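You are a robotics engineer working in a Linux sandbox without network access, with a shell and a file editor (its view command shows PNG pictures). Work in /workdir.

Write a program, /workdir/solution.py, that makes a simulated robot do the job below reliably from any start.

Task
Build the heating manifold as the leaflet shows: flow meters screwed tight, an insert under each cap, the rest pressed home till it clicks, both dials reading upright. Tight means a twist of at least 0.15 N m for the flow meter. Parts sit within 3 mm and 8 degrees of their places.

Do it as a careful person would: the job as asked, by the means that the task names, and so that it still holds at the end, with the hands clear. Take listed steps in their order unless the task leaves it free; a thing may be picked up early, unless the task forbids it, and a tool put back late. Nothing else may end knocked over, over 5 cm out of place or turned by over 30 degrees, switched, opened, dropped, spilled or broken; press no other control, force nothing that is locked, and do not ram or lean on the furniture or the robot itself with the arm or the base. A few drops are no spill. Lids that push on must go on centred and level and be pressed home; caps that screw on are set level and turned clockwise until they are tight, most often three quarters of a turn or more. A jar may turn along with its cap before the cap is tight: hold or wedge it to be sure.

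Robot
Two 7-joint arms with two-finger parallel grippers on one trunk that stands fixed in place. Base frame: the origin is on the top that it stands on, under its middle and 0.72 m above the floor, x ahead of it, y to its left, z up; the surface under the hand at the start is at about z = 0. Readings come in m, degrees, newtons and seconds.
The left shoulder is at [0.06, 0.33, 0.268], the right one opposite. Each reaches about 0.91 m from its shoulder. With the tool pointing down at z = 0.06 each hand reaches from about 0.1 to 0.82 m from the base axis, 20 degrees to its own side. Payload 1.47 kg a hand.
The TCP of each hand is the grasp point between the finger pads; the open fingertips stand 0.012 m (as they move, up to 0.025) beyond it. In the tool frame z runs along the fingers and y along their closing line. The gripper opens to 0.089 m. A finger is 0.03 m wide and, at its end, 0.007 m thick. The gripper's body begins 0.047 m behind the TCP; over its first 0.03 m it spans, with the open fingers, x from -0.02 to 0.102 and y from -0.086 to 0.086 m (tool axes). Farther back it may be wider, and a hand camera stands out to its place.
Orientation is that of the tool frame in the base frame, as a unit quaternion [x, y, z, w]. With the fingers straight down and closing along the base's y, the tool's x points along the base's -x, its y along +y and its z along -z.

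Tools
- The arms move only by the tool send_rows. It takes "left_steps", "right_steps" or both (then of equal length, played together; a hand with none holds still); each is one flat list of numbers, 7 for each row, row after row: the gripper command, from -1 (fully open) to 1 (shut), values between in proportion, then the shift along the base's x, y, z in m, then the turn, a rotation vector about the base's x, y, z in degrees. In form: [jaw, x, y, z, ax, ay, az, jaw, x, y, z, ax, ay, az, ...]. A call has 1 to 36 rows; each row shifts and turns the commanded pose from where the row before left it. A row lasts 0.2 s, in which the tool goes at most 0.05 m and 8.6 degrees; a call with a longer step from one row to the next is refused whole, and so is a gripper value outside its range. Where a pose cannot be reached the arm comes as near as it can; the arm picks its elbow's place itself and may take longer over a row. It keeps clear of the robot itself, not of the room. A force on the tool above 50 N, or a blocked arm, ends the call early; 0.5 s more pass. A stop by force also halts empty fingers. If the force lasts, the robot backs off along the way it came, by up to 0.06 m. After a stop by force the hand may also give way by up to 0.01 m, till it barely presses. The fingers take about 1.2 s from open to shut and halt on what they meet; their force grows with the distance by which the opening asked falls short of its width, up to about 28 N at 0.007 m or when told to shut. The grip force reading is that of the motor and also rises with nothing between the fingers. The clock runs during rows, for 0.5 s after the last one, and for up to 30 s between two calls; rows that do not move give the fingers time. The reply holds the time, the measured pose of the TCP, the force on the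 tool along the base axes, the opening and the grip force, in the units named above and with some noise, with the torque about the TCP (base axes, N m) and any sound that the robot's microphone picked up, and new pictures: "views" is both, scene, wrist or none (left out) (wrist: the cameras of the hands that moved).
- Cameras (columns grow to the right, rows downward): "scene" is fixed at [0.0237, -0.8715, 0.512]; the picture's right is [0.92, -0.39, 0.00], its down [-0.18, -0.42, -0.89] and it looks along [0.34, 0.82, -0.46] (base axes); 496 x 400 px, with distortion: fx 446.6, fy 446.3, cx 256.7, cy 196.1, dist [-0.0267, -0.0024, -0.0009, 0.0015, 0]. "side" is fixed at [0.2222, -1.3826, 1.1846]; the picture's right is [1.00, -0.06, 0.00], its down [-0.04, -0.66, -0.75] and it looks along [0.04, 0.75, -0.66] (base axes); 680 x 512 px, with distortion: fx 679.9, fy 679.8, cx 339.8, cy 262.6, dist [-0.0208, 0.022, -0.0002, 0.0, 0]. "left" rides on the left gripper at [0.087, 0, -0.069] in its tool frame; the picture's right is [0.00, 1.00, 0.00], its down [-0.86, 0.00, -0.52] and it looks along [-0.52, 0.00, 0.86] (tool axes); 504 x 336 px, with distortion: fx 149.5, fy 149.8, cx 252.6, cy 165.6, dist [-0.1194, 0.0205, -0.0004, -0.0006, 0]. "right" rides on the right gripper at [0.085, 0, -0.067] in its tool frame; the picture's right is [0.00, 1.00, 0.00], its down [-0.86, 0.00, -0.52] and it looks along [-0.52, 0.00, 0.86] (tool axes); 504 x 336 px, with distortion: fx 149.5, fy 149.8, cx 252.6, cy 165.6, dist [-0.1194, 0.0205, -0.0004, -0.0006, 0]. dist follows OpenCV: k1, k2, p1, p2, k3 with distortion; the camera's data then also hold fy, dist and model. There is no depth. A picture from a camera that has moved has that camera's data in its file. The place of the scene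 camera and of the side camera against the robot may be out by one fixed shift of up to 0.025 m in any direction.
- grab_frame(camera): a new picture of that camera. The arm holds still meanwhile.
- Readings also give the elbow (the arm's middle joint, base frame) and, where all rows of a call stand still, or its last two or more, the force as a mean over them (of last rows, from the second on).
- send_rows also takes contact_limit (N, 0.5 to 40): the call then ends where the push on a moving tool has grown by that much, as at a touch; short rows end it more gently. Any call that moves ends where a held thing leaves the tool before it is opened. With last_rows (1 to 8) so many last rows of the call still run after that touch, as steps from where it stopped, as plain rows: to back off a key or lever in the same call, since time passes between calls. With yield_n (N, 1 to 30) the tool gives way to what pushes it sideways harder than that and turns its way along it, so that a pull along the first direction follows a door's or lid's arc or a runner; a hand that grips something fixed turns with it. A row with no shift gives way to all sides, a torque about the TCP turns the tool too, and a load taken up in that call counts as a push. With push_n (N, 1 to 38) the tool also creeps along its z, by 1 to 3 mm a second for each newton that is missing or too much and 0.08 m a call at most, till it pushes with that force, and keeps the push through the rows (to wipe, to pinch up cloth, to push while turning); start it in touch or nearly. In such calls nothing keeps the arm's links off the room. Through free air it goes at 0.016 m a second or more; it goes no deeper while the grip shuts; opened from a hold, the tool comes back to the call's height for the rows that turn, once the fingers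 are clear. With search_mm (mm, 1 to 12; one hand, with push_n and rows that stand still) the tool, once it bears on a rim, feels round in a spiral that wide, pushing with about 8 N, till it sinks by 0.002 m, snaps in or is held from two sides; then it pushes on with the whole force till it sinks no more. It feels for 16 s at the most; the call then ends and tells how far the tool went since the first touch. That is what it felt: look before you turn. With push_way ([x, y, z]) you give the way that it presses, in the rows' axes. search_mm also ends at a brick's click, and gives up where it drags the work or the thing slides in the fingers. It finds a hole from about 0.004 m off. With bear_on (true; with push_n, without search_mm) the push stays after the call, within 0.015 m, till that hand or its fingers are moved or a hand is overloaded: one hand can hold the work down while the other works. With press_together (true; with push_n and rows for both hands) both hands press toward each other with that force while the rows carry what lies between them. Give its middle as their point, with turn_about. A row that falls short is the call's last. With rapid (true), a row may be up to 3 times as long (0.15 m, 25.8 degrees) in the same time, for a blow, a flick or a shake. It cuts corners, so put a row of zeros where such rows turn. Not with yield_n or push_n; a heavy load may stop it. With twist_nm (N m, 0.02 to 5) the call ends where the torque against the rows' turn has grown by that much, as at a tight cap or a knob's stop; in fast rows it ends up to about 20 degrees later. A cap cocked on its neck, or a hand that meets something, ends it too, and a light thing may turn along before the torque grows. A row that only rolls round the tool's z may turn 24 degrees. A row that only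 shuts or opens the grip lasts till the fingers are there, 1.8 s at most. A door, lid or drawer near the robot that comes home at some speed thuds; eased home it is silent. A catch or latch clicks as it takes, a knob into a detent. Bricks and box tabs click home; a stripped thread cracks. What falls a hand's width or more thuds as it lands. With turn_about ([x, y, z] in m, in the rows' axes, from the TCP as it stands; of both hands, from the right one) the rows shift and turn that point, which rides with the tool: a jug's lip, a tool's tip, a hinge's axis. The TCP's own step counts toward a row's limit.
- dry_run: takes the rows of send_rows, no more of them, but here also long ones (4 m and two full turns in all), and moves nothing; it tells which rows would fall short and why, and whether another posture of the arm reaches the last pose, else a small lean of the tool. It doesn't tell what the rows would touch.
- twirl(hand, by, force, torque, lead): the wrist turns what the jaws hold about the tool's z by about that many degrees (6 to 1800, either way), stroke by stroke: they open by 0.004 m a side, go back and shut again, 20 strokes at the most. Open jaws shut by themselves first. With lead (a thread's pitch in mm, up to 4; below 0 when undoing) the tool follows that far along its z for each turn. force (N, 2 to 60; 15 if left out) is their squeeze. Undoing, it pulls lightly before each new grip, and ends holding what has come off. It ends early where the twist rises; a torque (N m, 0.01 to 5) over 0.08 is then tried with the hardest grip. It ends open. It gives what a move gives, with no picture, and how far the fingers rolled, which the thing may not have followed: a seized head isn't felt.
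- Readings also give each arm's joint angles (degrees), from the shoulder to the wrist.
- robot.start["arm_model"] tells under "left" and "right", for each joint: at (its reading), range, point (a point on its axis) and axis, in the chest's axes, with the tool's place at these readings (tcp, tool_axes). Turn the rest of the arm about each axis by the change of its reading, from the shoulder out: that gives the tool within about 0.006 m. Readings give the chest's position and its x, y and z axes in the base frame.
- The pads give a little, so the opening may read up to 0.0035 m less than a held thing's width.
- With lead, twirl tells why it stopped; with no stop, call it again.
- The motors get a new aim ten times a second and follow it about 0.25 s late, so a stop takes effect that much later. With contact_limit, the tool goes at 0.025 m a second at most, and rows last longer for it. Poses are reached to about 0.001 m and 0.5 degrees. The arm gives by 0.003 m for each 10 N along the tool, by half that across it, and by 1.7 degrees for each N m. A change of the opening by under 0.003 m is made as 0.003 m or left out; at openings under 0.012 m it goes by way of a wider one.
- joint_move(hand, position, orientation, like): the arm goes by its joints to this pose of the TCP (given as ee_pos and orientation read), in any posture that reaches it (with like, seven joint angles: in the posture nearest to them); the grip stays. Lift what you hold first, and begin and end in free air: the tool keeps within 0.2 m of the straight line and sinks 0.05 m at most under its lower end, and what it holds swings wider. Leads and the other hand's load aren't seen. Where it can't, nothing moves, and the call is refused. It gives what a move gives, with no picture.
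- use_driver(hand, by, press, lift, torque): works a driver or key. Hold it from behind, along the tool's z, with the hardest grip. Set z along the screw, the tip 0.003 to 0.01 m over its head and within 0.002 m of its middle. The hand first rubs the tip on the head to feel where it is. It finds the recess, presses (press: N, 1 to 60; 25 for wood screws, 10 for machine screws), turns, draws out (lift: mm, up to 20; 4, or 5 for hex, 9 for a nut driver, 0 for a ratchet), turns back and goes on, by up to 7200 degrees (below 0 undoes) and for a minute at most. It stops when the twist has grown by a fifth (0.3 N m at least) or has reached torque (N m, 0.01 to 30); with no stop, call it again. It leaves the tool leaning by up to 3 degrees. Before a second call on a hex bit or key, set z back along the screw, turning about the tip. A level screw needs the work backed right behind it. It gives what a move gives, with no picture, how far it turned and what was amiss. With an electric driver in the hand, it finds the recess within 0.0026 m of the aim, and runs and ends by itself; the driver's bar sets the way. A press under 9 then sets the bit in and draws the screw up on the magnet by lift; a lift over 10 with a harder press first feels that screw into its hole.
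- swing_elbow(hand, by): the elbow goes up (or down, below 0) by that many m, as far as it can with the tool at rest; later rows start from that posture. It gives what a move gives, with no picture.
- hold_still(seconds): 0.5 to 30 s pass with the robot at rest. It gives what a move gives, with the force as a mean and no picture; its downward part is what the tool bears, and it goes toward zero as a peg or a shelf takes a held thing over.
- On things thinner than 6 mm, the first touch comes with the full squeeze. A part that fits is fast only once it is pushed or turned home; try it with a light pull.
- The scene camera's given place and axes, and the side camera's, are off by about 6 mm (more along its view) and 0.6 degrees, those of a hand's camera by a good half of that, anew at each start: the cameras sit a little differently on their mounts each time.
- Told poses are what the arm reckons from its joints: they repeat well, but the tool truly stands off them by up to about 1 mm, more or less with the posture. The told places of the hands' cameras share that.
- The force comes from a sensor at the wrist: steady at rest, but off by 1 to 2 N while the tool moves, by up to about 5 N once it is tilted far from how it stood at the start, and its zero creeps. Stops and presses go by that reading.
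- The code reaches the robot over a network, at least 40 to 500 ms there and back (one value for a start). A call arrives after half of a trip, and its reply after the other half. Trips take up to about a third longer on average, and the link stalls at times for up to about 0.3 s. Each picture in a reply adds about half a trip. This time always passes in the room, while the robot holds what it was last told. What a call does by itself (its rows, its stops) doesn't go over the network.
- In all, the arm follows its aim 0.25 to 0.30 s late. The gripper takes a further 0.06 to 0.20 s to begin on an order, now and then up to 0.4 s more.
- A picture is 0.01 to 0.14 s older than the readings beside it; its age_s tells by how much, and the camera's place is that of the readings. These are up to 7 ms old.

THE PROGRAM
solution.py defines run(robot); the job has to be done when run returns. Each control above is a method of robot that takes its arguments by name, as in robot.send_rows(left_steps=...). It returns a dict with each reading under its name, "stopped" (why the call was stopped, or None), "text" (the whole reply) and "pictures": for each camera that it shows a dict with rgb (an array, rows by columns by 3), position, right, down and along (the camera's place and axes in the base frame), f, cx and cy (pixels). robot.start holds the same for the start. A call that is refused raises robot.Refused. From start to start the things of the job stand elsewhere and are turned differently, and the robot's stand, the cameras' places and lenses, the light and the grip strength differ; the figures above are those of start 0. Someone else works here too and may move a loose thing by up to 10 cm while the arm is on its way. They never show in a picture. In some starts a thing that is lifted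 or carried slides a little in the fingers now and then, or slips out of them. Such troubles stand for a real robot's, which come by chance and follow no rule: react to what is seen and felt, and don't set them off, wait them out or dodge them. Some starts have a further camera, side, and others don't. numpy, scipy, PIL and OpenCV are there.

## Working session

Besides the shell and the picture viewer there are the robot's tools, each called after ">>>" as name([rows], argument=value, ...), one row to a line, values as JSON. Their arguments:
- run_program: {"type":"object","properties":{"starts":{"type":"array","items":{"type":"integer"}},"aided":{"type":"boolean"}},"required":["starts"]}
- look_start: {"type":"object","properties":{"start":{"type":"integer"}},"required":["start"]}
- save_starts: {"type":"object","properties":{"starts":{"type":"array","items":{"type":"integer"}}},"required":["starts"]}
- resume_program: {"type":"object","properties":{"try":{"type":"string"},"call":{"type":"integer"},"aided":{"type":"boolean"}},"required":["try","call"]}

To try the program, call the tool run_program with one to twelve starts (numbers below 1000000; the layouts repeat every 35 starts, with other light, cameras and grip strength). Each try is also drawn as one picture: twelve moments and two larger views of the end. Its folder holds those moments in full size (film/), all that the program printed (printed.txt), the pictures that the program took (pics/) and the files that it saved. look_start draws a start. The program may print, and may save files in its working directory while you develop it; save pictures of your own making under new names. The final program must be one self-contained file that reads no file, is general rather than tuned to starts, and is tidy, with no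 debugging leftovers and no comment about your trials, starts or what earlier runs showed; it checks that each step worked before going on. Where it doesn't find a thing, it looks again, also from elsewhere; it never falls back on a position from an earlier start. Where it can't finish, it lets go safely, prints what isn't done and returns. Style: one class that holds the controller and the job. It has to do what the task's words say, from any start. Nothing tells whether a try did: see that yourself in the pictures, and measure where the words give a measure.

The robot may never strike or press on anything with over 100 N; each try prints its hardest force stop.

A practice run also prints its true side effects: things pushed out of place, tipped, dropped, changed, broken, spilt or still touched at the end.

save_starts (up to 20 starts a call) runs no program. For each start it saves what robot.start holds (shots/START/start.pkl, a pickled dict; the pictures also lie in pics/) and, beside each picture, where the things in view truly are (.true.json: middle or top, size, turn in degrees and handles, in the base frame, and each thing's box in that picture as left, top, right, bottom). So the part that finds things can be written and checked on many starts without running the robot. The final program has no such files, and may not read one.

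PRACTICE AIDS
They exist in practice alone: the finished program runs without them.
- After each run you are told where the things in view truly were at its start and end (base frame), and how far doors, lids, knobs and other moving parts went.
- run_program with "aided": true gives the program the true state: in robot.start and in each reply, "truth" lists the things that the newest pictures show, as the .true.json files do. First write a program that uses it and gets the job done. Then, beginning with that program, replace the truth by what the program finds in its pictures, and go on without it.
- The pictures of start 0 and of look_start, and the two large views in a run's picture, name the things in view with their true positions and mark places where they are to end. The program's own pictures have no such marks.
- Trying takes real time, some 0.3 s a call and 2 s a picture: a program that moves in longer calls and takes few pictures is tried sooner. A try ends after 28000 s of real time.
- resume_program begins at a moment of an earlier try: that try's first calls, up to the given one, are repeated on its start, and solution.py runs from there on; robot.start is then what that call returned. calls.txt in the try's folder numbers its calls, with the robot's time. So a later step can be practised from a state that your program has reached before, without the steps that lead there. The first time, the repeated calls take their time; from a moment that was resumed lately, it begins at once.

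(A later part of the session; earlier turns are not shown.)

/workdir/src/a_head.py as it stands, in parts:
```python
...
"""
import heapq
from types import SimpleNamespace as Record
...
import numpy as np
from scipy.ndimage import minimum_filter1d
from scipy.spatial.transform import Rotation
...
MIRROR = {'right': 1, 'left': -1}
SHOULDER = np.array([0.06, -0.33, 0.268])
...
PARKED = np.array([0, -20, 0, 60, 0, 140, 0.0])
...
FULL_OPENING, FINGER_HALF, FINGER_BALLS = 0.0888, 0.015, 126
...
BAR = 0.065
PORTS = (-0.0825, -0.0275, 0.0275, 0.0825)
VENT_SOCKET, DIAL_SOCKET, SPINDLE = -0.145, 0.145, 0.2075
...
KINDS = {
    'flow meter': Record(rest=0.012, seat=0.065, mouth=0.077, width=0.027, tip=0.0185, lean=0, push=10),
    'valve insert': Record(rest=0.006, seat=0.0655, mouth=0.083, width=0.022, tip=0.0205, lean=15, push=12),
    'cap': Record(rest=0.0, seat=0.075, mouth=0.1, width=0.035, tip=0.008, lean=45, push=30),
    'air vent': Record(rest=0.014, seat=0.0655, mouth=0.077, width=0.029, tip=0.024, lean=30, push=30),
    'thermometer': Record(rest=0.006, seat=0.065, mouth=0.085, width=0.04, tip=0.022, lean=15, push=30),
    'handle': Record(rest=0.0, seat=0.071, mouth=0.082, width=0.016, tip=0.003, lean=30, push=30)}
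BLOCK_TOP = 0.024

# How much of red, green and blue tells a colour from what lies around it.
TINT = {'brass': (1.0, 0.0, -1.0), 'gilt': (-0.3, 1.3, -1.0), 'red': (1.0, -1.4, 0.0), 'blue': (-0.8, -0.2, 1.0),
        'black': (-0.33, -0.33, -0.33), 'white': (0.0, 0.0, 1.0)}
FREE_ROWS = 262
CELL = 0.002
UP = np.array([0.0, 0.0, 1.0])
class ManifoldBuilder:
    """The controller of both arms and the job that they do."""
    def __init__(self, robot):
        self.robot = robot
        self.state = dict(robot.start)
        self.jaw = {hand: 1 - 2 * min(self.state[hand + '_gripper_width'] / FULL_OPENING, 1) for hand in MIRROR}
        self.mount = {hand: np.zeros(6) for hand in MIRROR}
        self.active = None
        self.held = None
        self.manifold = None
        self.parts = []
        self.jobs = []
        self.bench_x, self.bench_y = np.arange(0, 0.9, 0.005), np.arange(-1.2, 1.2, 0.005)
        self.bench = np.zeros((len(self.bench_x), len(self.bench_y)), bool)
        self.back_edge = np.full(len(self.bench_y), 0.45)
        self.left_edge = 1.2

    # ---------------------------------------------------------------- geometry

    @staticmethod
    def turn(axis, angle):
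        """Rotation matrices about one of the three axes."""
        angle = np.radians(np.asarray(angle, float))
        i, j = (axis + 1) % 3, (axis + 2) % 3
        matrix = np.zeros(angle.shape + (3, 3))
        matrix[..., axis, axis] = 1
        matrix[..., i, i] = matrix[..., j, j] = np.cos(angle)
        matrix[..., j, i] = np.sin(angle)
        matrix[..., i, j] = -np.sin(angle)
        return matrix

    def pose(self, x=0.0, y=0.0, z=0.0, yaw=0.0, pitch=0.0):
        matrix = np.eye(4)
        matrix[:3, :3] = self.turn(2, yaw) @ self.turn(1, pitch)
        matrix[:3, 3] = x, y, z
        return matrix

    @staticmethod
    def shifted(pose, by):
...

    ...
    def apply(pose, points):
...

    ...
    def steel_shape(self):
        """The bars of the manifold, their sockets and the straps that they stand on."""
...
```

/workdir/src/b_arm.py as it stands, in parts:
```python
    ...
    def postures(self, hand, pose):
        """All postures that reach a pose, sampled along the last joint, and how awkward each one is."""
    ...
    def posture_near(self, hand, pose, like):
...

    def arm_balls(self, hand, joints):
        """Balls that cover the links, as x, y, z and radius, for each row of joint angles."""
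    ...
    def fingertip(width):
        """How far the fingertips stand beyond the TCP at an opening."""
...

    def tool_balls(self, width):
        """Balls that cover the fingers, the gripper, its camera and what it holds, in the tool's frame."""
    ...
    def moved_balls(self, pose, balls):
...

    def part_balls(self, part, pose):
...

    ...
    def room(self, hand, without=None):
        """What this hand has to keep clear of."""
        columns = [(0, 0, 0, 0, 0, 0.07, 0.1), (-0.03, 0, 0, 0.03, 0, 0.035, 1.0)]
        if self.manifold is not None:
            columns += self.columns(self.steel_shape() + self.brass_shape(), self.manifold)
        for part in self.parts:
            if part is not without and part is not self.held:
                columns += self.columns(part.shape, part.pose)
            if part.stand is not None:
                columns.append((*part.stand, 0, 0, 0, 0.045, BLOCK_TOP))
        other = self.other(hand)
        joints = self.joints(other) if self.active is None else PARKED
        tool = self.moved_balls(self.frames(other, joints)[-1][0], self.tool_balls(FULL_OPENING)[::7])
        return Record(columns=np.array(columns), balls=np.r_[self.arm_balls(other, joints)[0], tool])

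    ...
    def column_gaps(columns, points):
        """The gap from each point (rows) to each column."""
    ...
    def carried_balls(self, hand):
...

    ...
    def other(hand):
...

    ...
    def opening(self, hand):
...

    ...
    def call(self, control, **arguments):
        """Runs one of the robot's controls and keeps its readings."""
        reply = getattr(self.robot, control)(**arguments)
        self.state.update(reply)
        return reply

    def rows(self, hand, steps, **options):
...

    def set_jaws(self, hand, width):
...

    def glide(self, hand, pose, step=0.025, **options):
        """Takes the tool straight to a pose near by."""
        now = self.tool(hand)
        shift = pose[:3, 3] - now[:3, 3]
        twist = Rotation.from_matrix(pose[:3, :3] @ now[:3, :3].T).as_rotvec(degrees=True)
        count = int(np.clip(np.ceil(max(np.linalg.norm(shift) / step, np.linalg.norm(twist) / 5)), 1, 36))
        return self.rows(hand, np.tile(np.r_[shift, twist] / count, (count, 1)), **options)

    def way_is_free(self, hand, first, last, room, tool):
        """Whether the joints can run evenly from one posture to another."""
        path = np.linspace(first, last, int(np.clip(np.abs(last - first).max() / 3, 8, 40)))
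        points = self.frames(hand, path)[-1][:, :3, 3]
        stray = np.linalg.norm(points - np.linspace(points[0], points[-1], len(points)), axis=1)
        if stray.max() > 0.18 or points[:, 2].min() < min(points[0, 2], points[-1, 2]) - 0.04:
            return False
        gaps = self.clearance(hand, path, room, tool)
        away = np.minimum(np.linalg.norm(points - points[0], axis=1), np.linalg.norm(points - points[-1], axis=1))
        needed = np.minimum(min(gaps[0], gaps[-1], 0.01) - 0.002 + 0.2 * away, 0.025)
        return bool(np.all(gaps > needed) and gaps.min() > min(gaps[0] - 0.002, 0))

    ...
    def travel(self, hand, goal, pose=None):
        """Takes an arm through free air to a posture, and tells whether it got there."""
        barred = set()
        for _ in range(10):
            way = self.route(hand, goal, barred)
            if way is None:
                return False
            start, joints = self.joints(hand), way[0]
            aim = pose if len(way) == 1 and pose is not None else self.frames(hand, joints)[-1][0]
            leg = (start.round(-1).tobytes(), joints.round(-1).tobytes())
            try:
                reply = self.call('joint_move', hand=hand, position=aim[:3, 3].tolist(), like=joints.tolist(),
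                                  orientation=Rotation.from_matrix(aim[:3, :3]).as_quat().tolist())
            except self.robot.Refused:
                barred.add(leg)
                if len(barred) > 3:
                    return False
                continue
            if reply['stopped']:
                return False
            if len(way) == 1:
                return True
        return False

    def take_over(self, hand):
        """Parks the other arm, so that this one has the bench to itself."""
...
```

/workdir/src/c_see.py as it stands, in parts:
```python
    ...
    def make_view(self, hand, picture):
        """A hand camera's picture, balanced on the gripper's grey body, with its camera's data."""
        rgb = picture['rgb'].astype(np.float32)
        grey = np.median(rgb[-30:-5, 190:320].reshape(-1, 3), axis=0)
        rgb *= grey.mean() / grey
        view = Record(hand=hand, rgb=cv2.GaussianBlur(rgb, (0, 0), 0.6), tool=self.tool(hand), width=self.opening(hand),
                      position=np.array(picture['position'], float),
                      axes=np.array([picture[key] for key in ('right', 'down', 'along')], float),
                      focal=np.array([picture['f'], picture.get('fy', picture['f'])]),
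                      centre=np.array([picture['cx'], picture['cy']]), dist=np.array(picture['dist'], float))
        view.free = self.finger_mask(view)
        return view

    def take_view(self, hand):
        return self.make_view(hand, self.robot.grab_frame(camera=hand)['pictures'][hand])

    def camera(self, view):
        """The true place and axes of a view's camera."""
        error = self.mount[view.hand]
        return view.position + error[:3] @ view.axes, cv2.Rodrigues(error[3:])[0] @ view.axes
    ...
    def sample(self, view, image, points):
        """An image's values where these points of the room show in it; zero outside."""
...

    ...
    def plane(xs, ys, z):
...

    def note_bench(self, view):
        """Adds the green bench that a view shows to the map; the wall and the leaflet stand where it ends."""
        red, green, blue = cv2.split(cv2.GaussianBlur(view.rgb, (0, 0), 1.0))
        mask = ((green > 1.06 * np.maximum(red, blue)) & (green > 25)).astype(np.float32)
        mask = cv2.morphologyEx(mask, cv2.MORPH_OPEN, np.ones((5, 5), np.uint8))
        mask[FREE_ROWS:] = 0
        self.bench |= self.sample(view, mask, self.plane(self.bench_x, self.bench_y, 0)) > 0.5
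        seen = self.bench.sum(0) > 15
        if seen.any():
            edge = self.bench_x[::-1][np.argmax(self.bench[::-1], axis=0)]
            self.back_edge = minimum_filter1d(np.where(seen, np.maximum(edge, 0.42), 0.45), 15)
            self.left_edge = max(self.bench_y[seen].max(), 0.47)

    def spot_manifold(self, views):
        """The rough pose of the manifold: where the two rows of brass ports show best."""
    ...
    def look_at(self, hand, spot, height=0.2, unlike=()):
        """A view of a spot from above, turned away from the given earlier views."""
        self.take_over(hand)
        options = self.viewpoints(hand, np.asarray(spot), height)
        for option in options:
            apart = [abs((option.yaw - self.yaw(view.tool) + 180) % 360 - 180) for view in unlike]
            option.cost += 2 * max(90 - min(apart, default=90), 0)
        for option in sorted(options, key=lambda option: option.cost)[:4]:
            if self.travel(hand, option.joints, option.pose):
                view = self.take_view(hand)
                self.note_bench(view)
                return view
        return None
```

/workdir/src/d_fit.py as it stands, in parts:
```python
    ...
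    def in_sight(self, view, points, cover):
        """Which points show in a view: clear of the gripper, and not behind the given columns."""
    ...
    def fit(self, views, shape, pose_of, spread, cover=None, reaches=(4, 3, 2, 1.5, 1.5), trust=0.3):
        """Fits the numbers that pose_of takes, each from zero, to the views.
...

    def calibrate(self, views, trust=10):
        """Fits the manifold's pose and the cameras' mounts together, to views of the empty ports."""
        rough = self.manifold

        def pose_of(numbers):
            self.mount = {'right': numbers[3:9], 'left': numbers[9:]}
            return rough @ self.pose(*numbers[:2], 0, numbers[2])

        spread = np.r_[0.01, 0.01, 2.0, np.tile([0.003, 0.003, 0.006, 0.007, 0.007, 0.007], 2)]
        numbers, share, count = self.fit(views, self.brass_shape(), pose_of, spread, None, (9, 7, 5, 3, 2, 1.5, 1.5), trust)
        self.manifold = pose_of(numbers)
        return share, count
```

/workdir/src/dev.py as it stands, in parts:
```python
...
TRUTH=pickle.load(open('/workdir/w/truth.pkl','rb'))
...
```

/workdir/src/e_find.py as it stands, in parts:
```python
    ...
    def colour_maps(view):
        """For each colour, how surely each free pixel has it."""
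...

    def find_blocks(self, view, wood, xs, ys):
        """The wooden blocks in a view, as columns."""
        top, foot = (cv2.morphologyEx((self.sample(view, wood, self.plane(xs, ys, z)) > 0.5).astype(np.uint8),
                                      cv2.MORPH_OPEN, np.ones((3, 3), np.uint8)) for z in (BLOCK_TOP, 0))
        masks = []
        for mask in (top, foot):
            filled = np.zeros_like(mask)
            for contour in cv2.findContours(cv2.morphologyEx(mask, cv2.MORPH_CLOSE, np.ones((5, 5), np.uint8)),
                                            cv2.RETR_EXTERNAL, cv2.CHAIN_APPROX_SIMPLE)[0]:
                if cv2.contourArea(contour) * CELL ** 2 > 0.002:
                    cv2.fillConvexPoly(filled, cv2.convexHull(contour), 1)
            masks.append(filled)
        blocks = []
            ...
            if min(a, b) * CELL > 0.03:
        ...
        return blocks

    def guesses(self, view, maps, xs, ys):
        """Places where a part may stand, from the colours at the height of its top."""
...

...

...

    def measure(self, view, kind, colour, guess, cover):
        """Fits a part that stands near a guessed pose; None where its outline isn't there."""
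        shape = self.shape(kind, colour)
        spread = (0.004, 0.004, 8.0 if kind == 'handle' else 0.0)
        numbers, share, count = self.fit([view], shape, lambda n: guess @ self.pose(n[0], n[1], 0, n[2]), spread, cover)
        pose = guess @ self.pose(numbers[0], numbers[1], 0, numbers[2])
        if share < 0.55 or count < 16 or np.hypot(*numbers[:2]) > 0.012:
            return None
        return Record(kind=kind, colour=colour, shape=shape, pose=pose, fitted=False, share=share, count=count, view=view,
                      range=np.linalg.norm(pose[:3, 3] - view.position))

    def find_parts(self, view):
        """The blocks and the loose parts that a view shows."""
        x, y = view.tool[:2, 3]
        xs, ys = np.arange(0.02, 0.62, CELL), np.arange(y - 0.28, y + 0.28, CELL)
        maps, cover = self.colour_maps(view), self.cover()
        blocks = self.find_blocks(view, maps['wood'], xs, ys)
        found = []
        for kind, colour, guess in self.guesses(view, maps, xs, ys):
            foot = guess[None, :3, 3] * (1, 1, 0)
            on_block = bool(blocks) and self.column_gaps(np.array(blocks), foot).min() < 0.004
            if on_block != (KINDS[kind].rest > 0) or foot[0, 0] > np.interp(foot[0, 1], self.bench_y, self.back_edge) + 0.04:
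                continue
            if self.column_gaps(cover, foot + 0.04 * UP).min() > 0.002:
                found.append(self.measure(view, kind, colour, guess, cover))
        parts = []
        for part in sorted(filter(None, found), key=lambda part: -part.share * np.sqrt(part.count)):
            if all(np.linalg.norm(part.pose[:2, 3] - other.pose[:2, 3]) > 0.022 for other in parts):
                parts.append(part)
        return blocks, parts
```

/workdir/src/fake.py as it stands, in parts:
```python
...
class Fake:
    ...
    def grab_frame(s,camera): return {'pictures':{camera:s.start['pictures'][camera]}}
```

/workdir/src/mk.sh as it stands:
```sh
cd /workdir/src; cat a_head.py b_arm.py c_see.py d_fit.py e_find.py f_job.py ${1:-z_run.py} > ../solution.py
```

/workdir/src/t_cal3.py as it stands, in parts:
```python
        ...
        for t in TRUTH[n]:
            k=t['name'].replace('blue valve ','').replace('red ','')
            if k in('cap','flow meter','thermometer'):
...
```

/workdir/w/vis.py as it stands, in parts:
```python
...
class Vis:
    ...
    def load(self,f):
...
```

```bash
cd /workdir/src; python3 - <<'E'
s=open('a_head.py').read()
s=s.replace("""        self.left_edge = 1.2
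""","""        self.left_edge = 1.2
        self.cells_x, self.cells_y = np.arange(0.02, 0.62, CELL), np.arange(-1.0, 1.1, CELL)
        self.wood = np.zeros((len(self.cells_x), len(self.cells_y)), np.uint8)
        self.blocks = []
""")
open('a_head.py','w').write(s)
s=open('b_arm.py').read()
s=s.replace("""            if part.stand is not None:
                columns.append((*part.stand, 0, 0, 0, 0.045, BLOCK_TOP))
""","").replace("0.03, 0, 0.035, 1.0)]\n","0.03, 0, 0.035, 1.0)] + self.blocks\n")
old=s[s.index("    def glide(self"):s.index("    def way_is_free")]
new='''    def glide(self, hand, poses, step=0.025, **options):
        """Takes the tool in straight lines through poses near by, and tells whether it got to the last one."""
        steps, now = [], self.tool(hand)
        for pose in poses:
            shift, twist = self.difference(now, pose)
            count = int(np.clip(np.ceil(max(np.linalg.norm(shift) / step, np.linalg.norm(twist) / 4)), 1, 36 // len(poses)))
            steps += [np.r_[shift, twist] / count] * count
            now = pose
        reply = self.rows(hand, steps, **options)
        return not reply['stopped'] and self.alike(self.tool(hand), poses[-1], 0.0025, 2)

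'''
s=s.replace(old,new)
s=s.replace("""        self.state.update(reply)
""","""        self.state.update(reply)
        self.debug(control, arguments, reply)  #D
""")
open('b_arm.py','w').write(s)
s=open('a_head.py').read()
s=s.replace('''    @staticmethod
    def disc(''','''    @staticmethod
    def difference(first, last):
        """The shift and the rotation vector that lead from one pose to another."""
        return last[:3, 3] - first[:3, 3], Rotation.from_matrix(last[:3, :3] @ first[:3, :3].T).as_rotvec(degrees=True)

    def alike(self, first, last, distance, angle):
        shift, twist = self.difference(first, last)
        return np.linalg.norm(shift) < distance and np.linalg.norm(twist) < angle

    @staticmethod
    def disc(''')
s=s.replace("BLOCK_TOP = 0.024\n","BLOCK_TOP = 0.024\nNEEDLE = 67.5  # how far a dial's needle stands anticlockwise of its top\nTIGHT = 0.3  # N m\n")
open('a_head.py','w').write(s)
s=open('c_see.py').read()
s=s.replace("        rgb *= grey.mean() / grey\n","        gain = grey.mean() / grey\n        rgb = np.minimum(rgb * gain, 255 * gain.min())\n")
s=s.replace("""    def take_view(self, hand):
        return self.make_view(hand, self.robot.grab_frame(camera=hand)['pictures'][hand])
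""","""    def take_view(self, hand):
        reply = self.robot.grab_frame(camera=hand)
        self.truth = reply.get('truth')  #D
        self.log('view', hand)  #D
        return self.make_view(hand, reply['pictures'][hand])
""")
s=s.replace("""                view = self.take_view(hand)
                self.note_bench(view)
                return view
""","""                return self.take_view(hand)
""")
s=s.replace("""    def note_bench(self, view):
        \"\"\"Adds the green bench that a view shows to the map; the wall and the leaflet stand where it ends.\"\"\"
        red, green, blue = cv2.split(cv2.GaussianBlur(view.rgb, (0, 0), 1.0))
        mask = ((green > 1.06 * np.maximum(red, blue)) & (green > 25)).astype(np.float32)
        mask = cv2.morphologyEx(mask, cv2.MORPH_OPEN, np.ones((5, 5), np.uint8))
        mask[FREE_ROWS:] = 0
        self.bench |= self.sample(view, mask,""","""    @staticmethod
    def bench_mask(view):
        red, green, blue = cv2.split(cv2.GaussianBlur(view.rgb, (0, 0), 1.0))
        mask = ((green > 1.06 * np.maximum(red, blue)) & (green > 25)).astype(np.float32)
        return cv2.morphologyEx(mask, cv2.MORPH_OPEN, np.ones((5, 5), np.uint8)) * view.free

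    def note_bench(self, view):
        \"\"\"Adds the green bench that a view shows to the map; the wall and the leaflet stand where it ends.\"\"\"
        self.bench |= self.sample(view, self.bench_mask(view),""")
open('c_see.py','w').write(s)
s=open('d_fit.py').read()
s=s.replace("def calibrate(self, views, trust=10):","def calibrate(self, views):").replace("1.5, 1.5), trust)","1.5, 1.5), 10)")
open('d_fit.py','w').write(s)
s=open('e_find.py').read()
old=s[s.index("    def find_blocks"):s.index("    def guesses")]
new='''    def note_blocks(self, view, wood, window):
        """Brings the map of the wooden blocks up to date: wood shows both at their top's height and at their foot's."""
        planes = [self.plane(self.cells_x, self.cells_y[window], z) for z in (0, BLOCK_TOP)]
        bench, cells = self.bench_mask(view), self.wood[:, window]
        cells[np.min([self.sample(view, wood, plane) for plane in planes], axis=0) > 0.5] = 1
        cells[np.max([self.sample(view, bench, plane) for plane in planes], axis=0) > 0.5] = 0
        solid = cv2.morphologyEx(self.wood, cv2.MORPH_OPEN, np.ones((3, 3), np.uint8))
        solid = cv2.morphologyEx(solid, cv2.MORPH_CLOSE, np.ones((7, 7), np.uint8))
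        self.blocks = []
        for contour in cv2.findContours(solid, cv2.RETR_EXTERNAL, cv2.CHAIN_APPROX_SIMPLE)[0]:
            (i, j), (a, b), yaw = cv2.minAreaRect(np.ascontiguousarray(contour[:, 0, ::-1]))
            if min(a, b) * CELL > 0.04 and cv2.contourArea(contour) * CELL ** 2 > 0.002:
                self.blocks.append((self.cells_x[0] + i * CELL, self.cells_y[0] + j * CELL, yaw,
                                    (a + 2) * CELL / 2, (b + 2) * CELL / 2, 0, BLOCK_TOP))

'''
s=s.replace(old,new)
old=s[s.index("    def measure(self"):]
new='''    def measure(self, view, kind, colour, guess, cover):
        """Fits a part that stands near a guessed pose; None where its outline isn't there."""
        shape = self.shape(kind, colour)
        spread = (0.004, 0.004, 8.0 if kind == 'handle' else 0.0)
        numbers, share, count = self.fit([view], shape, lambda n: guess @ self.pose(n[0], n[1], 0, n[2]), spread, cover)
        pose = guess @ self.pose(numbers[0], numbers[1], 0, numbers[2])
        if share < (0.56 if count > 45 else 0.66) or count < 16 or np.hypot(*numbers[:2]) > 0.012:
            return None
        distance = np.linalg.norm(pose[:3, 3] - view.position)
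        if kind == 'thermometer' and distance < 0.24:
            pose = pose @ self.pose(yaw=self.dial_turn(view, pose))
        return Record(kind=kind, colour=colour, shape=shape, pose=pose, fitted=False, share=share, count=count, view=view,
                      distance=distance, failures=[])

    def dial_turn(self, view, pose):
        """How far a dial's face is turned from the given pose, by its needle."""
        angles, radii = np.arange(-180, 180), np.arange(0.003, 0.0081, 0.0005)
        rays = self.turn(2, angles + NEEDLE)[:, :, 0]
        grey = self.sample(view, view.rgb.mean(2), self.apply(pose, rays[:, None] * radii[:, None] + 0.034 * UP))
        return float(angles[gaussian_filter1d(grey.mean(1), 6, mode='wrap').argmin()])

    def find_parts(self, view):
        """The loose parts that a view shows."""
        window = np.abs(self.cells_y - view.tool[1, 3]) < 0.28
        window = slice(window.argmax(), window.argmax() + window.sum())
        maps, cover = self.colour_maps(view), self.cover()
        self.note_blocks(view, maps['wood'], window)
        found = [self.measure(view, part.kind, part.colour, part.pose, cover) for part in self.loose()
                 if np.linalg.norm(part.pose[:3, 3] - view.position) < 0.35]
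        known = [part.pose[:2, 3] for part in found if part and part.share > 0.8]
        for kind, colour, guess in self.guesses(view, maps, self.cells_x, self.cells_y[window]):
            foot = guess[None, :3, 3] * (1, 1, 0)
            on_block = bool(self.blocks) and self.column_gaps(np.array(self.blocks), foot).min() < 0.002
            if on_block != (KINDS[kind].rest > 0) or any(np.linalg.norm(foot[0, :2] - place) < 0.02 for place in known):
                continue
            in_front = foot[0, 0] < np.interp(foot[0, 1], self.bench_y, self.back_edge) + 0.05
            if in_front and self.column_gaps(cover, foot + 0.04 * UP).min() > 0.002:
                found.append(self.measure(view, kind, colour, guess, cover))
        parts = []
        for part in sorted(filter(None, found), key=lambda part: -part.share * np.sqrt(part.count)):
            if all(np.linalg.norm(part.pose[:2, 3] - other.pose[:2, 3]) > 0.022 for other in parts):
                parts.append(part)
        return parts

    def loose(self, job=None):
        """The parts that lie ready, or only those for one job."""
        return [part for part in self.parts if not part.fitted and part is not self.held
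                and (job is None or (part.kind, part.colour) == (job.kind, job.colour))]

    def notice(self, view):
        """Brings the list of loose parts up to date with a view."""
        self.note_bench(view)
        found, cover = self.find_parts(view), self.cover()
        for part in self.loose():
            match = next((new for new in found if np.linalg.norm(new.pose[:2, 3] - part.pose[:2, 3]) < 0.015), None)
            if match:
                found = [new for new in found if new is not match]
                moved = np.linalg.norm(match.pose[:2, 3] - part.pose[:2, 3]) > 0.006
                if moved or match.distance < max(part.distance, 0.24):
                    vars(part).update(vars(match), failures=part.failures)
            elif np.linalg.norm(part.pose[:3, 3] - view.position) < 0.3 \\
                    and self.in_sight(view, self.part_balls(part, part.pose)[:, :3], cover).mean() > 0.9:
                self.log('gone', part.kind, part.colour, part.pose[:3, 3])  #D
                self.forget(part)
        for part in found:  #D
            self.log('new', part.kind, part.colour, part.pose[:3, 3], round(part.share, 2), part.count)  #D
        self.parts += found

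    def forget(self, part):
        self.parts = [other for other in self.parts if other is not part]

'''
s=s.replace(old,new);open('e_find.py','w').write(s)
s=open('a_head.py').read().replace("import minimum_filter1d","import gaussian_filter1d, minimum_filter1d");open('a_head.py','w').write(s)
E
cat > f_job.py <<'E'
    # ---------------------------------------------------------------- planning grasps

    def grasp(self, kind, yaw, lean=0, offset=0.0):
        """The tool's pose on an upright part, with the part's axis this far along the fingers' width."""
        data = KINDS[kind]
        pose = self.pose(yaw=yaw, pitch=180 + lean)
        tip = self.fingertip(data.width)
        pose[:3, 3] = -pose[:3, :3] @ (offset, 0, tip - 0.006)
        return self.shifted(pose, UP * (data.tip - self.apply(pose, [(x, 0, tip) for x in (-FINGER_HALF, FINGER_HALF)])[:, 2].min()))

    def station(self, hand, pose, width, room, load, least_lift):
        """How an arm gets straight down to a pose from free air above it, and at what cost; None where it can't."""
        tool = self.tool_balls(width)
        gaps = self.gaps(room, self.moved_balls(pose, tool)).min(0)
        if gaps.min() < 0.0005:
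            return None
        crowding = ((np.maximum(0.008 - gaps, 0) / 0.001) ** 2).sum()
        hover = self.free_above(pose, np.r_[tool, load], room, least_lift)
        joints, cost = self.postures(hand, pose)
        options = []
        for flipped in (False, True):
            family = np.flatnonzero((np.abs(joints[:, 4]) > 90) == flipped)
            if not len(family):
                continue
            best = family[cost[family].argmin()]
            above = self.posture_near(hand, hover, joints[best])
            if above is None or np.abs(above - joints[best]).max() > 45:
                continue
            balls = self.arm_balls(hand, [joints[best], above])
            gap = min(self.gaps(room, balls[:, :12], False).min(), self.gaps(room, balls[:, 12:]).min())
            if gap > 0.008:
                effort = cost[best] + 1000 * max(0.03 - gap, 0) + 0.3 * np.abs(above - joints[best]).max()
                options.append(Record(hand=hand, pose=pose, hover=hover, joints=above, width=width, cost=crowding + effort))
        return min(options, key=lambda option: option.cost, default=None)

    def free_above(self, pose, balls, room, least_lift):
        """The lowest pose straight above this one at which the gripper is well clear of everything."""
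        for lift in np.arange(least_lift, 0.13, 0.01):
            if self.gaps(room, self.moved_balls(self.shifted(pose, lift * UP), balls), False)[:, :-3].min() > 0.012:
                break
        return self.shifted(pose, lift * UP)

    def place_options(self, hand, job, part, hold):
        """The stations at which a hand that holds a part like this can seat it."""
        data, room = KINDS[job.kind], self.room(hand, part)
        turns = (0,) if job.kind in ('thermometer', 'handle') else range(0, 360, 15)
        start = self.yaw(job.seat @ np.linalg.inv(hold)) if len(turns) > 1 else 0
        poses = [job.seat @ self.pose(yaw=turn - start) @ np.linalg.inv(hold) for turn in turns]
        stations = [self.station(hand, pose, data.width + 0.009, room, self.part_balls(part, hold), data.mouth - data.seat + 0.02)
                    for pose in poses]
        return [self.burden(station, job.failures) for station in stations if station]

    def burden(self, station, failures):
        """Makes a station dearer for each like one that has failed."""
        for hand, pose in failures:
            if hand == station.hand:
                station.cost += 15 + 60 * (pose[:3, 2] @ station.pose[:3, 2] > 0.99) * (pose[:3, 0] @ station.pose[:3, 0] > 0.5) \
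                    + 300 * self.alike(pose, station.pose, 0.02, 10)
        return station

    def plan_pick(self, job, parts):
        """The best grasp on one of these parts, among those that can also seat it."""
        data = KINDS[job.kind]
        styles = [(1.5 * abs(lean) + 4000 * abs(offset), lean, offset) for lean in range(-data.lean, data.lean + 1, 15)
                  for offset in (0, -0.005, 0.005, -0.009, 0.009)]
        best, places = None, {}
        for price, lean, offset in sorted(styles):
            for part, hand in product(parts, MIRROR):
                if best and price > best.cost - 25:
                    return best
                if np.linalg.norm(part.pose[:2, 3] - SHOULDER[:2] * (1, MIRROR[hand])) > 0.72 + 0.004 * abs(lean):
                    continue
                room = self.room(hand, part)
                keyed = job.kind == 'handle'
                stand = part.pose if keyed else self.pose(*part.pose[:3, 3])
                for yaw in (-90, 90) if keyed else range(0, 360, 15):
                    pose = stand @ self.grasp(job.kind, yaw, lean, offset)
                    station = self.station(hand, pose, data.width + 0.012, room, np.zeros((0, 4)), 0.055)
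                    if station is None:
                        station = self.station(hand, pose, data.width + 0.007, room, np.zeros((0, 4)), 0.055)
                        if station is None:
                            continue
                        station.cost += 60
                    there = self.alike(self.tool(hand), station.hover, 0.015, 8)
                    self.burden(station, part.failures).cost += price + 25 * (hand != self.active) + (0 if there else 15) \
                        + 0.05 * np.linalg.norm(station.joints - self.joints(hand))
                    if best and station.cost > best.cost:
                        continue
                    key = (hand, lean, offset, (id(part), yaw) if job.kind in ('thermometer', 'handle') else None)
                    if key not in places:
                        places[key] = self.place_options(hand, job, part, np.linalg.inv(pose) @ part.pose)
                    station.cost += min((place.cost + 0.05 * np.linalg.norm(place.joints - station.joints)
                                         for place in places[key]), default=np.inf)
                    if station.cost < (best.cost if best else np.inf):
                        best = Record(**vars(station), part=part, there=there)
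                        best.style = (yaw, lean, offset)  #D
        return best

    def way_out(self, hand, part):
        """The least sideways shift after which a gripped part rises clear of the manifold."""
        columns = np.array(self.columns(self.steel_shape(), self.manifold))
        outline = self.apply(part.pose, np.concatenate([piece.points for piece in part.shape])) + 0.009 * UP
        room, tool = self.room(hand, part), self.moved_balls(self.tool(hand), self.tool_balls(self.opening(hand)))
        for distance in np.arange(0, 0.03, 0.002):
            shifts = distance * self.turn(2, np.arange(0, 360, 15))[:, :, 0]
            gaps = [self.column_gaps(columns, outline + shift).min() for shift in shifts]
            for i in np.argsort(gaps)[::-1]:
                if gaps[i] > 0.002 and self.gaps(room, tool + (*shifts[i][:2], 0.002, 0)).min() > -0.001:
                    return shifts[i]
        return np.zeros(3)

    # ---------------------------------------------------------------- the job

    def survey(self):
        """Finds the manifold, calibrates both hand cameras on it and lists the jobs in the leaflet's order."""
        views = [self.make_view(hand, self.robot.start['pictures'][hand]) for hand in MIRROR]
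        for view in views:
            self.note_bench(view)
        self.manifold, score = self.spot_manifold(views)
        views = []
        for hand in MIRROR:
            self.set_jaws(hand, FULL_OPENING)
            own = []
            for y, height in ((-0.22, 0.2), (-0.05, 0.17), (0.05, 0.18), (0.22, 0.2)):
                own += filter(None, [self.look_at(hand, self.apply(self.manifold, (0, y, 0)), height, own[-2:])])
            views += own
        for view in views:
            self.note_bench(view)
        share, count = self.calibrate(views)
        self.log('calibrated', share, count, self.manifold[:2, 3], self.yaw(self.manifold), self.mount)  #D
        for view in views:
            self.notice(view)
        places = [('flow meter', 'red', BAR, y) for y in PORTS]
        places += [(kind, colour, -BAR, y) for kind, colour in (('valve insert', None), ('cap', 'blue')) for y in PORTS]
        places += [('air vent', None, x, VENT_SOCKET) for x in (BAR, -BAR)]
        places += [(kind, colour, x, y) for kind, y in (('thermometer', DIAL_SOCKET), ('handle', SPINDLE))
                   for colour, x in (('red', BAR), ('blue', -BAR))]
        self.jobs = [Record(kind=kind, colour=colour, seat=self.manifold @ self.pose(x, y, KINDS[kind].seat), done=False,
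                            failures=[]) for kind, colour, x, y in places]

    def search(self, job):
        """Looks over the bench until all the parts that this job and its like still need are found."""
        needed = sum(not other.done for other in self.jobs if (other.kind, other.colour) == (job.kind, job.colour))
        side = 1 if job.kind in ('flow meter', 'valve insert') else -1
        spots = [(-0.04, 0.38 * side), (-0.14, 0.27 * side), (0.09, 0.3 * side), (-0.1, 0.46 * side), (0.07, 0.46 * side),
                 (-0.15, 0.1), (0, 0.1), (-0.15, -0.1), (0, -0.1), (0.12, 0), (-0.1, -0.35 * side), (0.07, -0.35 * side)]
        for x, y in spots:
            if len(self.loose(job)) >= needed:
                return
            self.look_around(self.apply(self.manifold, (x, y, 0)))

    def look_around(self, spot):
        """Looks at a spot with the hand that gets there best."""
        def awkward(hand):
            reach = np.linalg.norm(spot[:2] - SHOULDER[:2] * (1, MIRROR[hand]))
            return max(reach - 0.6, 0.2 - reach, 0) + 0.02 * (hand != self.active)

        for hand in sorted(MIRROR, key=awkward):
            view = self.look_at(hand, spot)
            if view:
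                self.notice(view)
                return

    def holds(self, hand, kind):
        return -0.005 < self.opening(hand) - KINDS[kind].width < 0.003

    def approach(self, job):
        """Brings a hand above a part for the job and measures the part from there; gives the grasp's plan."""
        plan = self.plan_pick(job, self.loose(job))
        for _ in range(4):
            if plan is None:
                return None
            hand, part = plan.hand, plan.part
            self.log('plan', hand, part.kind, part.pose[:3, 3], plan.style, round(plan.cost), plan.joints)  #D
            self.take_over(hand)
            self.set_jaws(hand, plan.width)
            if self.travel(hand, plan.joints, plan.hover):
                view = self.take_view(hand)
                self.notice(view)
                self.check(part, 'hover')  #D
                if part.view is view:
                    width, plan = plan.width, self.plan_pick(job, [part])
                    if plan and plan.there and plan.width == width:
                        return plan
                    continue
            part.failures.append((hand, plan.pose))
            plan = self.plan_pick(job, self.loose(job))
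        return None

    def fetch(self, job):
        """Picks up a part for the job, and tells whether a hand holds it."""
        plan = self.approach(job)
        if plan is None:
            return False
        hand, part = plan.hand, plan.part
        above = self.shifted(plan.pose, UP * (self.tool(hand)[2, 3] - plan.pose[2, 3]))
        seen = None
        self.log('dry', self.robot.dry_run(**{hand + '_steps': [self.jaw[hand], 0, 0, float(plan.pose[2, 3] - above[2, 3]), 0, 0, 0]}))  #D
        if self.glide(hand, [above, plan.pose], 0.005, contact_limit=6):
            seen = self.measure(self.take_view(hand), part.kind, part.colour, part.pose, self.cover())
        if seen:
            self.log('low', (seen.pose - part.pose)[:3, 3] @ plan.pose[:3, :3] * 1000, seen.share, seen.count, self.yaw(seen.pose))  #D
            self.check(seen, 'low')  #D
        if seen and np.linalg.norm(seen.pose[:2, 3] - part.pose[:2, 3]) < 0.004:
            self.set_jaws(hand, 0)
            if self.holds(hand, part.kind):
                part.hold = np.linalg.inv(self.tool(hand)) @ part.pose
                part.hold[1, 3] = 0
                part.origin = self.tool(hand)
                aside = self.shifted(part.origin, self.way_out(hand, part) + 0.002 * UP)
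                self.held = part
                self.glide(hand, [aside, self.free_above(aside, self.carried_balls(hand), self.room(hand), 0.04)], 0.012)
                return True
            self.set_jaws(hand, plan.width)
        part.failures.append((hand, plan.pose))
        self.glide(hand, [above], 0.012)
        self.notice(self.take_view(hand))
        return False

    def check_hold(self, hand):
        """Measures how the part sits in the fingers now."""
        part, view = self.held, self.take_view(hand)
        pivot = self.pose(z=self.fingertip(self.opening(hand)) - 0.006)

        def hold_of(n):
            return pivot @ self.pose(n[0], n[1], n[2], 0, n[3]) @ np.linalg.inv(pivot) @ part.hold

        numbers, share, count = self.fit([view], part.shape, lambda n: view.tool @ hold_of(n), (0.003, 0.001, 0.003, 3.0),
                                         None, (6, 4, 3, 2, 1.5, 1.5))
        self.log('hold', numbers * (1000, 1000, 1000, 1), share, count)  #D
        self.check(Record(kind=part.kind, pose=view.tool @ part.hold), 'held')  #D
        if part.kind == 'thermometer':
            turn = self.dial_turn(view, view.tool @ hold_of(numbers))
            self.log('dial', turn)  #D
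            part.hold = part.hold @ self.pose(yaw=turn)

    def install(self, job):
        """Carries the held part to its place and seats it; tells whether it sits."""
        hand, part, data = self.active, self.held, KINDS[job.kind]
        options = self.place_options(hand, job, part, part.hold)
        if not options or not self.holds(hand, part.kind):
            return False
        plan = min(options, key=lambda place: place.cost + 0.05 * np.linalg.norm(place.joints - self.joints(hand)))
        self.log('place', job.kind, job.seat[:3, 3], round(plan.cost), plan.joints)  #D
        if not self.travel(hand, plan.joints, plan.hover):
            job.failures.append((hand, plan.pose))
            return False
        self.check_hold(hand)
        if not self.holds(hand, part.kind):
            return False
        seat = job.seat
        if job.kind not in ('thermometer', 'handle'):
            seat = self.pose(*seat[:3, 3], self.yaw(self.tool(hand) @ part.hold))
        home = seat @ np.linalg.inv(part.hold)
        mouth = self.shifted(home, UP * (data.mouth - data.seat + 0.004))
        self.glide(hand, [self.shifted(mouth, 0.012 * UP), mouth], 0.005, contact_limit=6)
        reply = self.rows(hand, np.zeros((2, 6)), push_n=data.push, search_mm=3, push_way=[0, 0, -1])
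        part.pose = self.tool(hand) @ part.hold
        depth = part.pose[2, 3] - data.seat
        self.log('pressed', (part.pose - seat)[:3, 3] * 1000, reply.get('heard'))  #D
        if job.kind == 'flow meter':
            seated = depth < 0.009
        else:
            seated = depth < 0.0025 and (job.kind == 'valve insert' or 'snap' in str(reply.get('heard')))
        if not seated:
            job.failures.append((hand, plan.pose))
            self.glide(hand, [plan.hover], 0.012)
            return False
        self.set_jaws(hand, plan.width)
        self.held, part.fitted = None, True
        if job.kind == 'flow meter':
            self.tighten(hand, part)
        part.pose = seat
        self.glide(hand, [self.free_above(self.tool(hand), self.carried_balls(hand), self.room(hand), 0.055)])
        seen = self.measure(self.take_view(hand), part.kind, part.colour, seat, self.cover(part))
        self.log('fitted', seen and ((seen.pose - seat)[:3, 3] * 1000, seen.share, seen.count, self.yaw(seen.pose)))  #D
        self.check(part, 'fitted')  #D
        return True

    def tighten(self, hand, part):
        """Screws in the flow meter between the open fingers, and tells whether it came tight."""
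        centred = self.pose(*part.pose[:3, 3]) @ self.grasp(part.kind, self.yaw(self.tool(hand)))
        self.glide(hand, [centred], 0.005)
        for _ in range(4):
            reply = self.call('twirl', hand=hand, by=1800, torque=TIGHT, lead=1.5)
            self.jaw[hand] = 1 - 2 * self.opening(hand) / FULL_OPENING
            if reply['stopped']:
                break
        return 'twist' in str(reply['stopped'])

    def carry_out(self, job):
        for _ in range(6):
            if self.held is None:
                self.search(job)
                if not self.fetch(job):
                    continue
            if self.install(job):
                return True
            if not self.holds(self.active, job.kind):
                self.log('LOST', job.kind)  #D
                self.take_view(self.active)  #D
                self.forget(self.held)
                self.held = None
        return False

    def run(self):
        self.survey()
        for job in self.jobs:
            self.log('JOB', job.kind, job.colour)  #D
            job.done = self.carry_out(job)
            if not job.done:
                print('Not done:', job.kind, job.colour)
                if self.held:
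                    break
        self.travel(self.active, PARKED)

E
cat > z_run.py <<'E'
    def log(self, *words):  #D
        with np.printoptions(precision=4, suppress=True, linewidth=250), open('log.txt', 'a') as f:  #D
            print(self.state.get('clock'), *[w.round(1) if isinstance(w, np.ndarray) and np.abs(w).max() > 1 else round(w, 2) if isinstance(w, float) else w for w in words], file=f)  #D
  #D
    def debug(self, control, arguments, reply):  #D
        hand = arguments.get('hand') or ('left' if 'left_steps' in arguments else 'right')  #D
        self.calls = getattr(self, 'calls', 0) + 1  #D
        extra = {k: v for k, v in reply.items() if not k.startswith(('left', 'right', 'chest')) and k not in ('text', 'pictures', 'clock', 'truth', 'arm_model') and v is not None}  #D
        off = np.abs(self.joints(hand) - arguments['like']).max().round() if 'like' in arguments else ''  #D
        self.log('   ', control, hand[0], self.tool(hand)[:3, 3], self.joints(hand).round().astype(int), off, 'F', reply.get(hand + '_wrist_force'), 'w', str(self.opening(hand)), extra or '')  #D
  #D
    def check(self, part, tag):  #D
        same = [t for t in getattr(self, 'truth', None) or [] if part.kind in t['name']]  #D
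        if same:  #D
            mid = self.apply(part.pose, (0, 0, same[0]['size'][2] / 2))  #D
            t = min(same, key=lambda t: np.linalg.norm(t['centre'] - mid))  #D
            self.log('truth', tag, t['name'], 'err', (mid - t['centre']) * 1000, 'yaw', round(float(self.yaw(part.pose)) - 90, 1), t['yaw'], 'tilt', t['tilt'])  #D
  #D

def run(robot):
    ManifoldBuilder(robot).run()
E
sed -i 's/^import heapq$/import heapq\nfrom itertools import product/' a_head.py; sh mk.sh
cat > t_plan.py <<'E'
# offline feasibility of every pick and place, from the truth
from dev import *
import os;os.chdir('/tmp')
man=pickle.load(open('/workdir/w/man.pkl','rb'))
for n in map(int,sys.argv[1:]):
    r=Fake(n);b=ManifoldBuilder(r);t0=time.time();b.log=lambda *a:None
    views=[b.make_view(h,r.start['pictures'][h]) for h in MIRROR]
    for v in views:b.note_bench(v)
    yc=min((-.1925,-.0925,-.0425,.0075,.1075,.2075,.3075),key=lambda y:abs(y-man[n][1]));b.manifold=b.pose(0.3232,yc)
    b.back_edge=np.maximum(b.back_edge,0.45)
    def add(k,c,P): b.parts.append(Record(kind=k,colour=c,shape=b.shape(k,c),pose=P,fitted=False,failures=[]))
    for t in TRUTH[n]:
        k=t['name'].replace('blue valve ','').replace('red ','');P=b.pose(*t['centre'][:2],KINDS[k].rest,t['yaw']+90)
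        add(k,{'cap':'blue','valve insert':None,'air vent':None}.get(k,'red'),P)
        if k=='thermometer': add(k,'blue',P@b.pose(0,-0.072));c=b.apply(P,(0.031,-0.036,0));b.blocks.append((*c[:2],t['yaw']+90,0.055,0.06,0,0.024))
    c=np.mean([t['centre'][:2] for t in TRUTH[n] if t['name'] in('flow meter','valve insert')],0);b.blocks.append((*c,TRUTH[n][0]['yaw']+90,0.055,0.108,0,0.024))
    places=[('flow meter','red',BAR,y) for y in PORTS]+[(k,c,-BAR,y) for k,c in (('valve insert',None),('cap','blue')) for y in PORTS]+[('air vent',None,x,VENT_SOCKET) for x in (BAR,-BAR)]+[(k,c,x,y) for k,y in (('thermometer',DIAL_SOCKET),('handle',SPINDLE)) for c,x in (('red',BAR),('blue',-BAR))]
    out=[];b.take_over('left')
    for k,c,x,y in places[:-1]:
        job=Record(kind=k,colour=c,seat=b.manifold@b.pose(x,y,KINDS[k].seat),failures=[])
        p=b.plan_pick(job,b.loose(job))
        if p is None: out.append(k[:3].upper()+'!!');continue
        b.take_over(p.hand);r.st[p.hand+'_gripper_width']=b.state[p.hand+'_gripper_width']=p.width
        ok=b.travel(p.hand,p.joints,p.hover);p.part.hold=np.linalg.inv(p.pose)@p.part.pose;b.held=p.part
        up=b.free_above(p.pose,b.carried_balls(p.hand),b.room(p.hand),0.04);b.call('joint_move',hand=p.hand,position=up[:3,3],orientation=Rotation.from_matrix(up[:3,:3]).as_quat(),like=b.posture_near(p.hand,up,p.joints))
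        o=min(b.place_options(p.hand,job,p.part,p.part.hold),key=lambda o:o.cost+0.05*np.linalg.norm(o.joints-p.joints))
        ok2=b.travel(p.hand,o.joints,o.hover);b.held=None;p.part.fitted=True;p.part.pose=job.seat
        up=b.free_above(o.pose,b.carried_balls(p.hand),b.room(p.hand),0.055);q=b.posture_near(p.hand,up,o.joints)
        b.call('joint_move',hand=p.hand,position=up[:3,3],orientation=Rotation.from_matrix(up[:3,:3]).as_quat(),like=o.joints if q is None else q)
        out.append(p.hand[0]+(f'{p.style[1]:+d}' if p.style[1] else '')+(f'o{round(p.style[2]*1000)}' if p.style[2] else '')+('F' if abs(p.joints[4])>90 else '')+('f' if abs(o.joints[4])>90 else '')+('' if ok and ok2 else 'WAY!')+(f'({p.cost:.0f})' if p.cost>170 else ''))
    print(n,yc,round(time.time()-t0),len(r.log),' '.join(out),flush=True)
E
(python3 t_plan.py $(seq 0 17) > /tmp/p1.txt 2>&1 &  python3 t_plan.py $(seq 18 34) > /tmp/p2.txt 2>&1; wait); cat /tmp/p1.txt /tmp/p2.txt
```

```text
0 -0.0425 38 93 l l r lo-9 l-15 l-15 l-15 l-15 l l-15 l+15 l-15 r r r r r
1 -0.0925 35 90 l l l l l l l l l lWAY! l+15 l+15 r r r r r
2 -0.0925 35 88 l l l l l l l l l lWAY! l+15 l-30WAY! r r-15 r-15 r-15 r-15
3 0.2075 32 97 l l l l l l l-15 l-15 l l l r r r l l-15 l
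4 0.3075 33 97 l l l l l l-15 l-15 l-15 l l-15 l-15 r+15 r r-15 l l l-15
5 0.0075 35 93 l l l l l l l-15 l-15 l l l l-15 l+15 r r-15 r-15 r-15
6 -0.0925 32 85 l l l l l l l l l l l-15 l-15 r r r r HAN!!
7 -0.0425 34 90 l l l lo-9 l l-15 l-15 l-15 l l l-15 l-15 r r r r r-15o-5
8 0.2075 29 97 l l l lF l l l-15 l-15 l l l r r r l l-15 l-15
9 0.3075 35 98 l l l l l l-15 l-15 l-15 l l-15 r r-15 r r l l l
10 0.0075 29 93 l l l lo9 l-15 l-15 l-15 l-15o-5 l l l lWAY! l+15 r l+15 r-15 r
11 0.2075 25 97 l l l l l l l-15 l-15 l l l r r r l l-15 l
12 0.0075 29 92 l l l l l l-15 l-15 l-15 l l l l-15 r r r r r
13 0.3075 29 100 l l l lF l l-15 l-15 l-15 l r r r+15 r r l l l-15
14 0.3075 30 94 l l l l l l-15 l-15 l-15 l r r r-15WAY! r r l l l
15 0.3075 33 91 l l l l l l-15 l-15 l-15 l l-15 r r+15WAY! r r-15 l l l-15o-5
16 0.3075 27 99 l l l l l l-15 l-15 l-15o-5 l r r r-15 r r l l l
17 0.1075 22 94 l l l l l l l l l l l l l r r r l
18 -0.1925 44 92 l l l r r-15 r r r r-15 r r-15 l+15 r r-15 r r r
19 0.2075 28 94 l l l l l l-15 l-15 l-15 l l l l-15 l l l l-15 l
20 -0.0925 37 97 l l l l l l l l l l+15 r l r r r-15 r-15 r
21 0.1075 27 93 l l l l l l-15 l-15 l-15 l l l l l r r r l
22 -0.0425 34 91 l l lo-5 lo-9 l-15 l-15 l-15 l-15 l l l l-15 l+15 r l+15 r-15 r+30o9(291)
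23 -0.0925 34 91 l l l l l l l l-15 l l-15 r r-30 r r r-15 r r
24 -0.0925 32 91 l l l l l l l l l l l lo5 r r r r r
25 0.2075 26 89 l l l lF l l l-15 l-15 l l l l-15 l l l l-15 HAN!!
26 -0.1925 46 97 l r r r r-15 r r r r-15 r l l+30 r r-15 r r r
27 0.0075 27 95 l l l l l l l l l l l l-15 l+15 r r-15 r r
28 0.1075 23 91 l l lF lF l l l-15 l+15F l l l l-15 l l+15 l r HAN!!
29 0.2075 23 92 l l l l l l-15 l-15 l-15 l l l l-15 l l l l+15 l-15
30 0.2075 24 95 l l l l l l l-15 l-15 l l l l+15 l l l r l-15
31 0.3075 30 96 l l l l l l-15 l-15 l-15 l l-15 l-15 l-15 l l l l l-15
32 0.2075 25 97 l l l l l l l-15 l-15 l l l r r r l l-15 l+30o5(251)
33 -0.0925 34 89 l l l l l l-15 l-15 l-15 l lWAY! l+15 r r r-15 r-15F r-15 r
34 0.2075 26 98 l l l l l l l-15 l-15 l l l r r r l l-15 l
```

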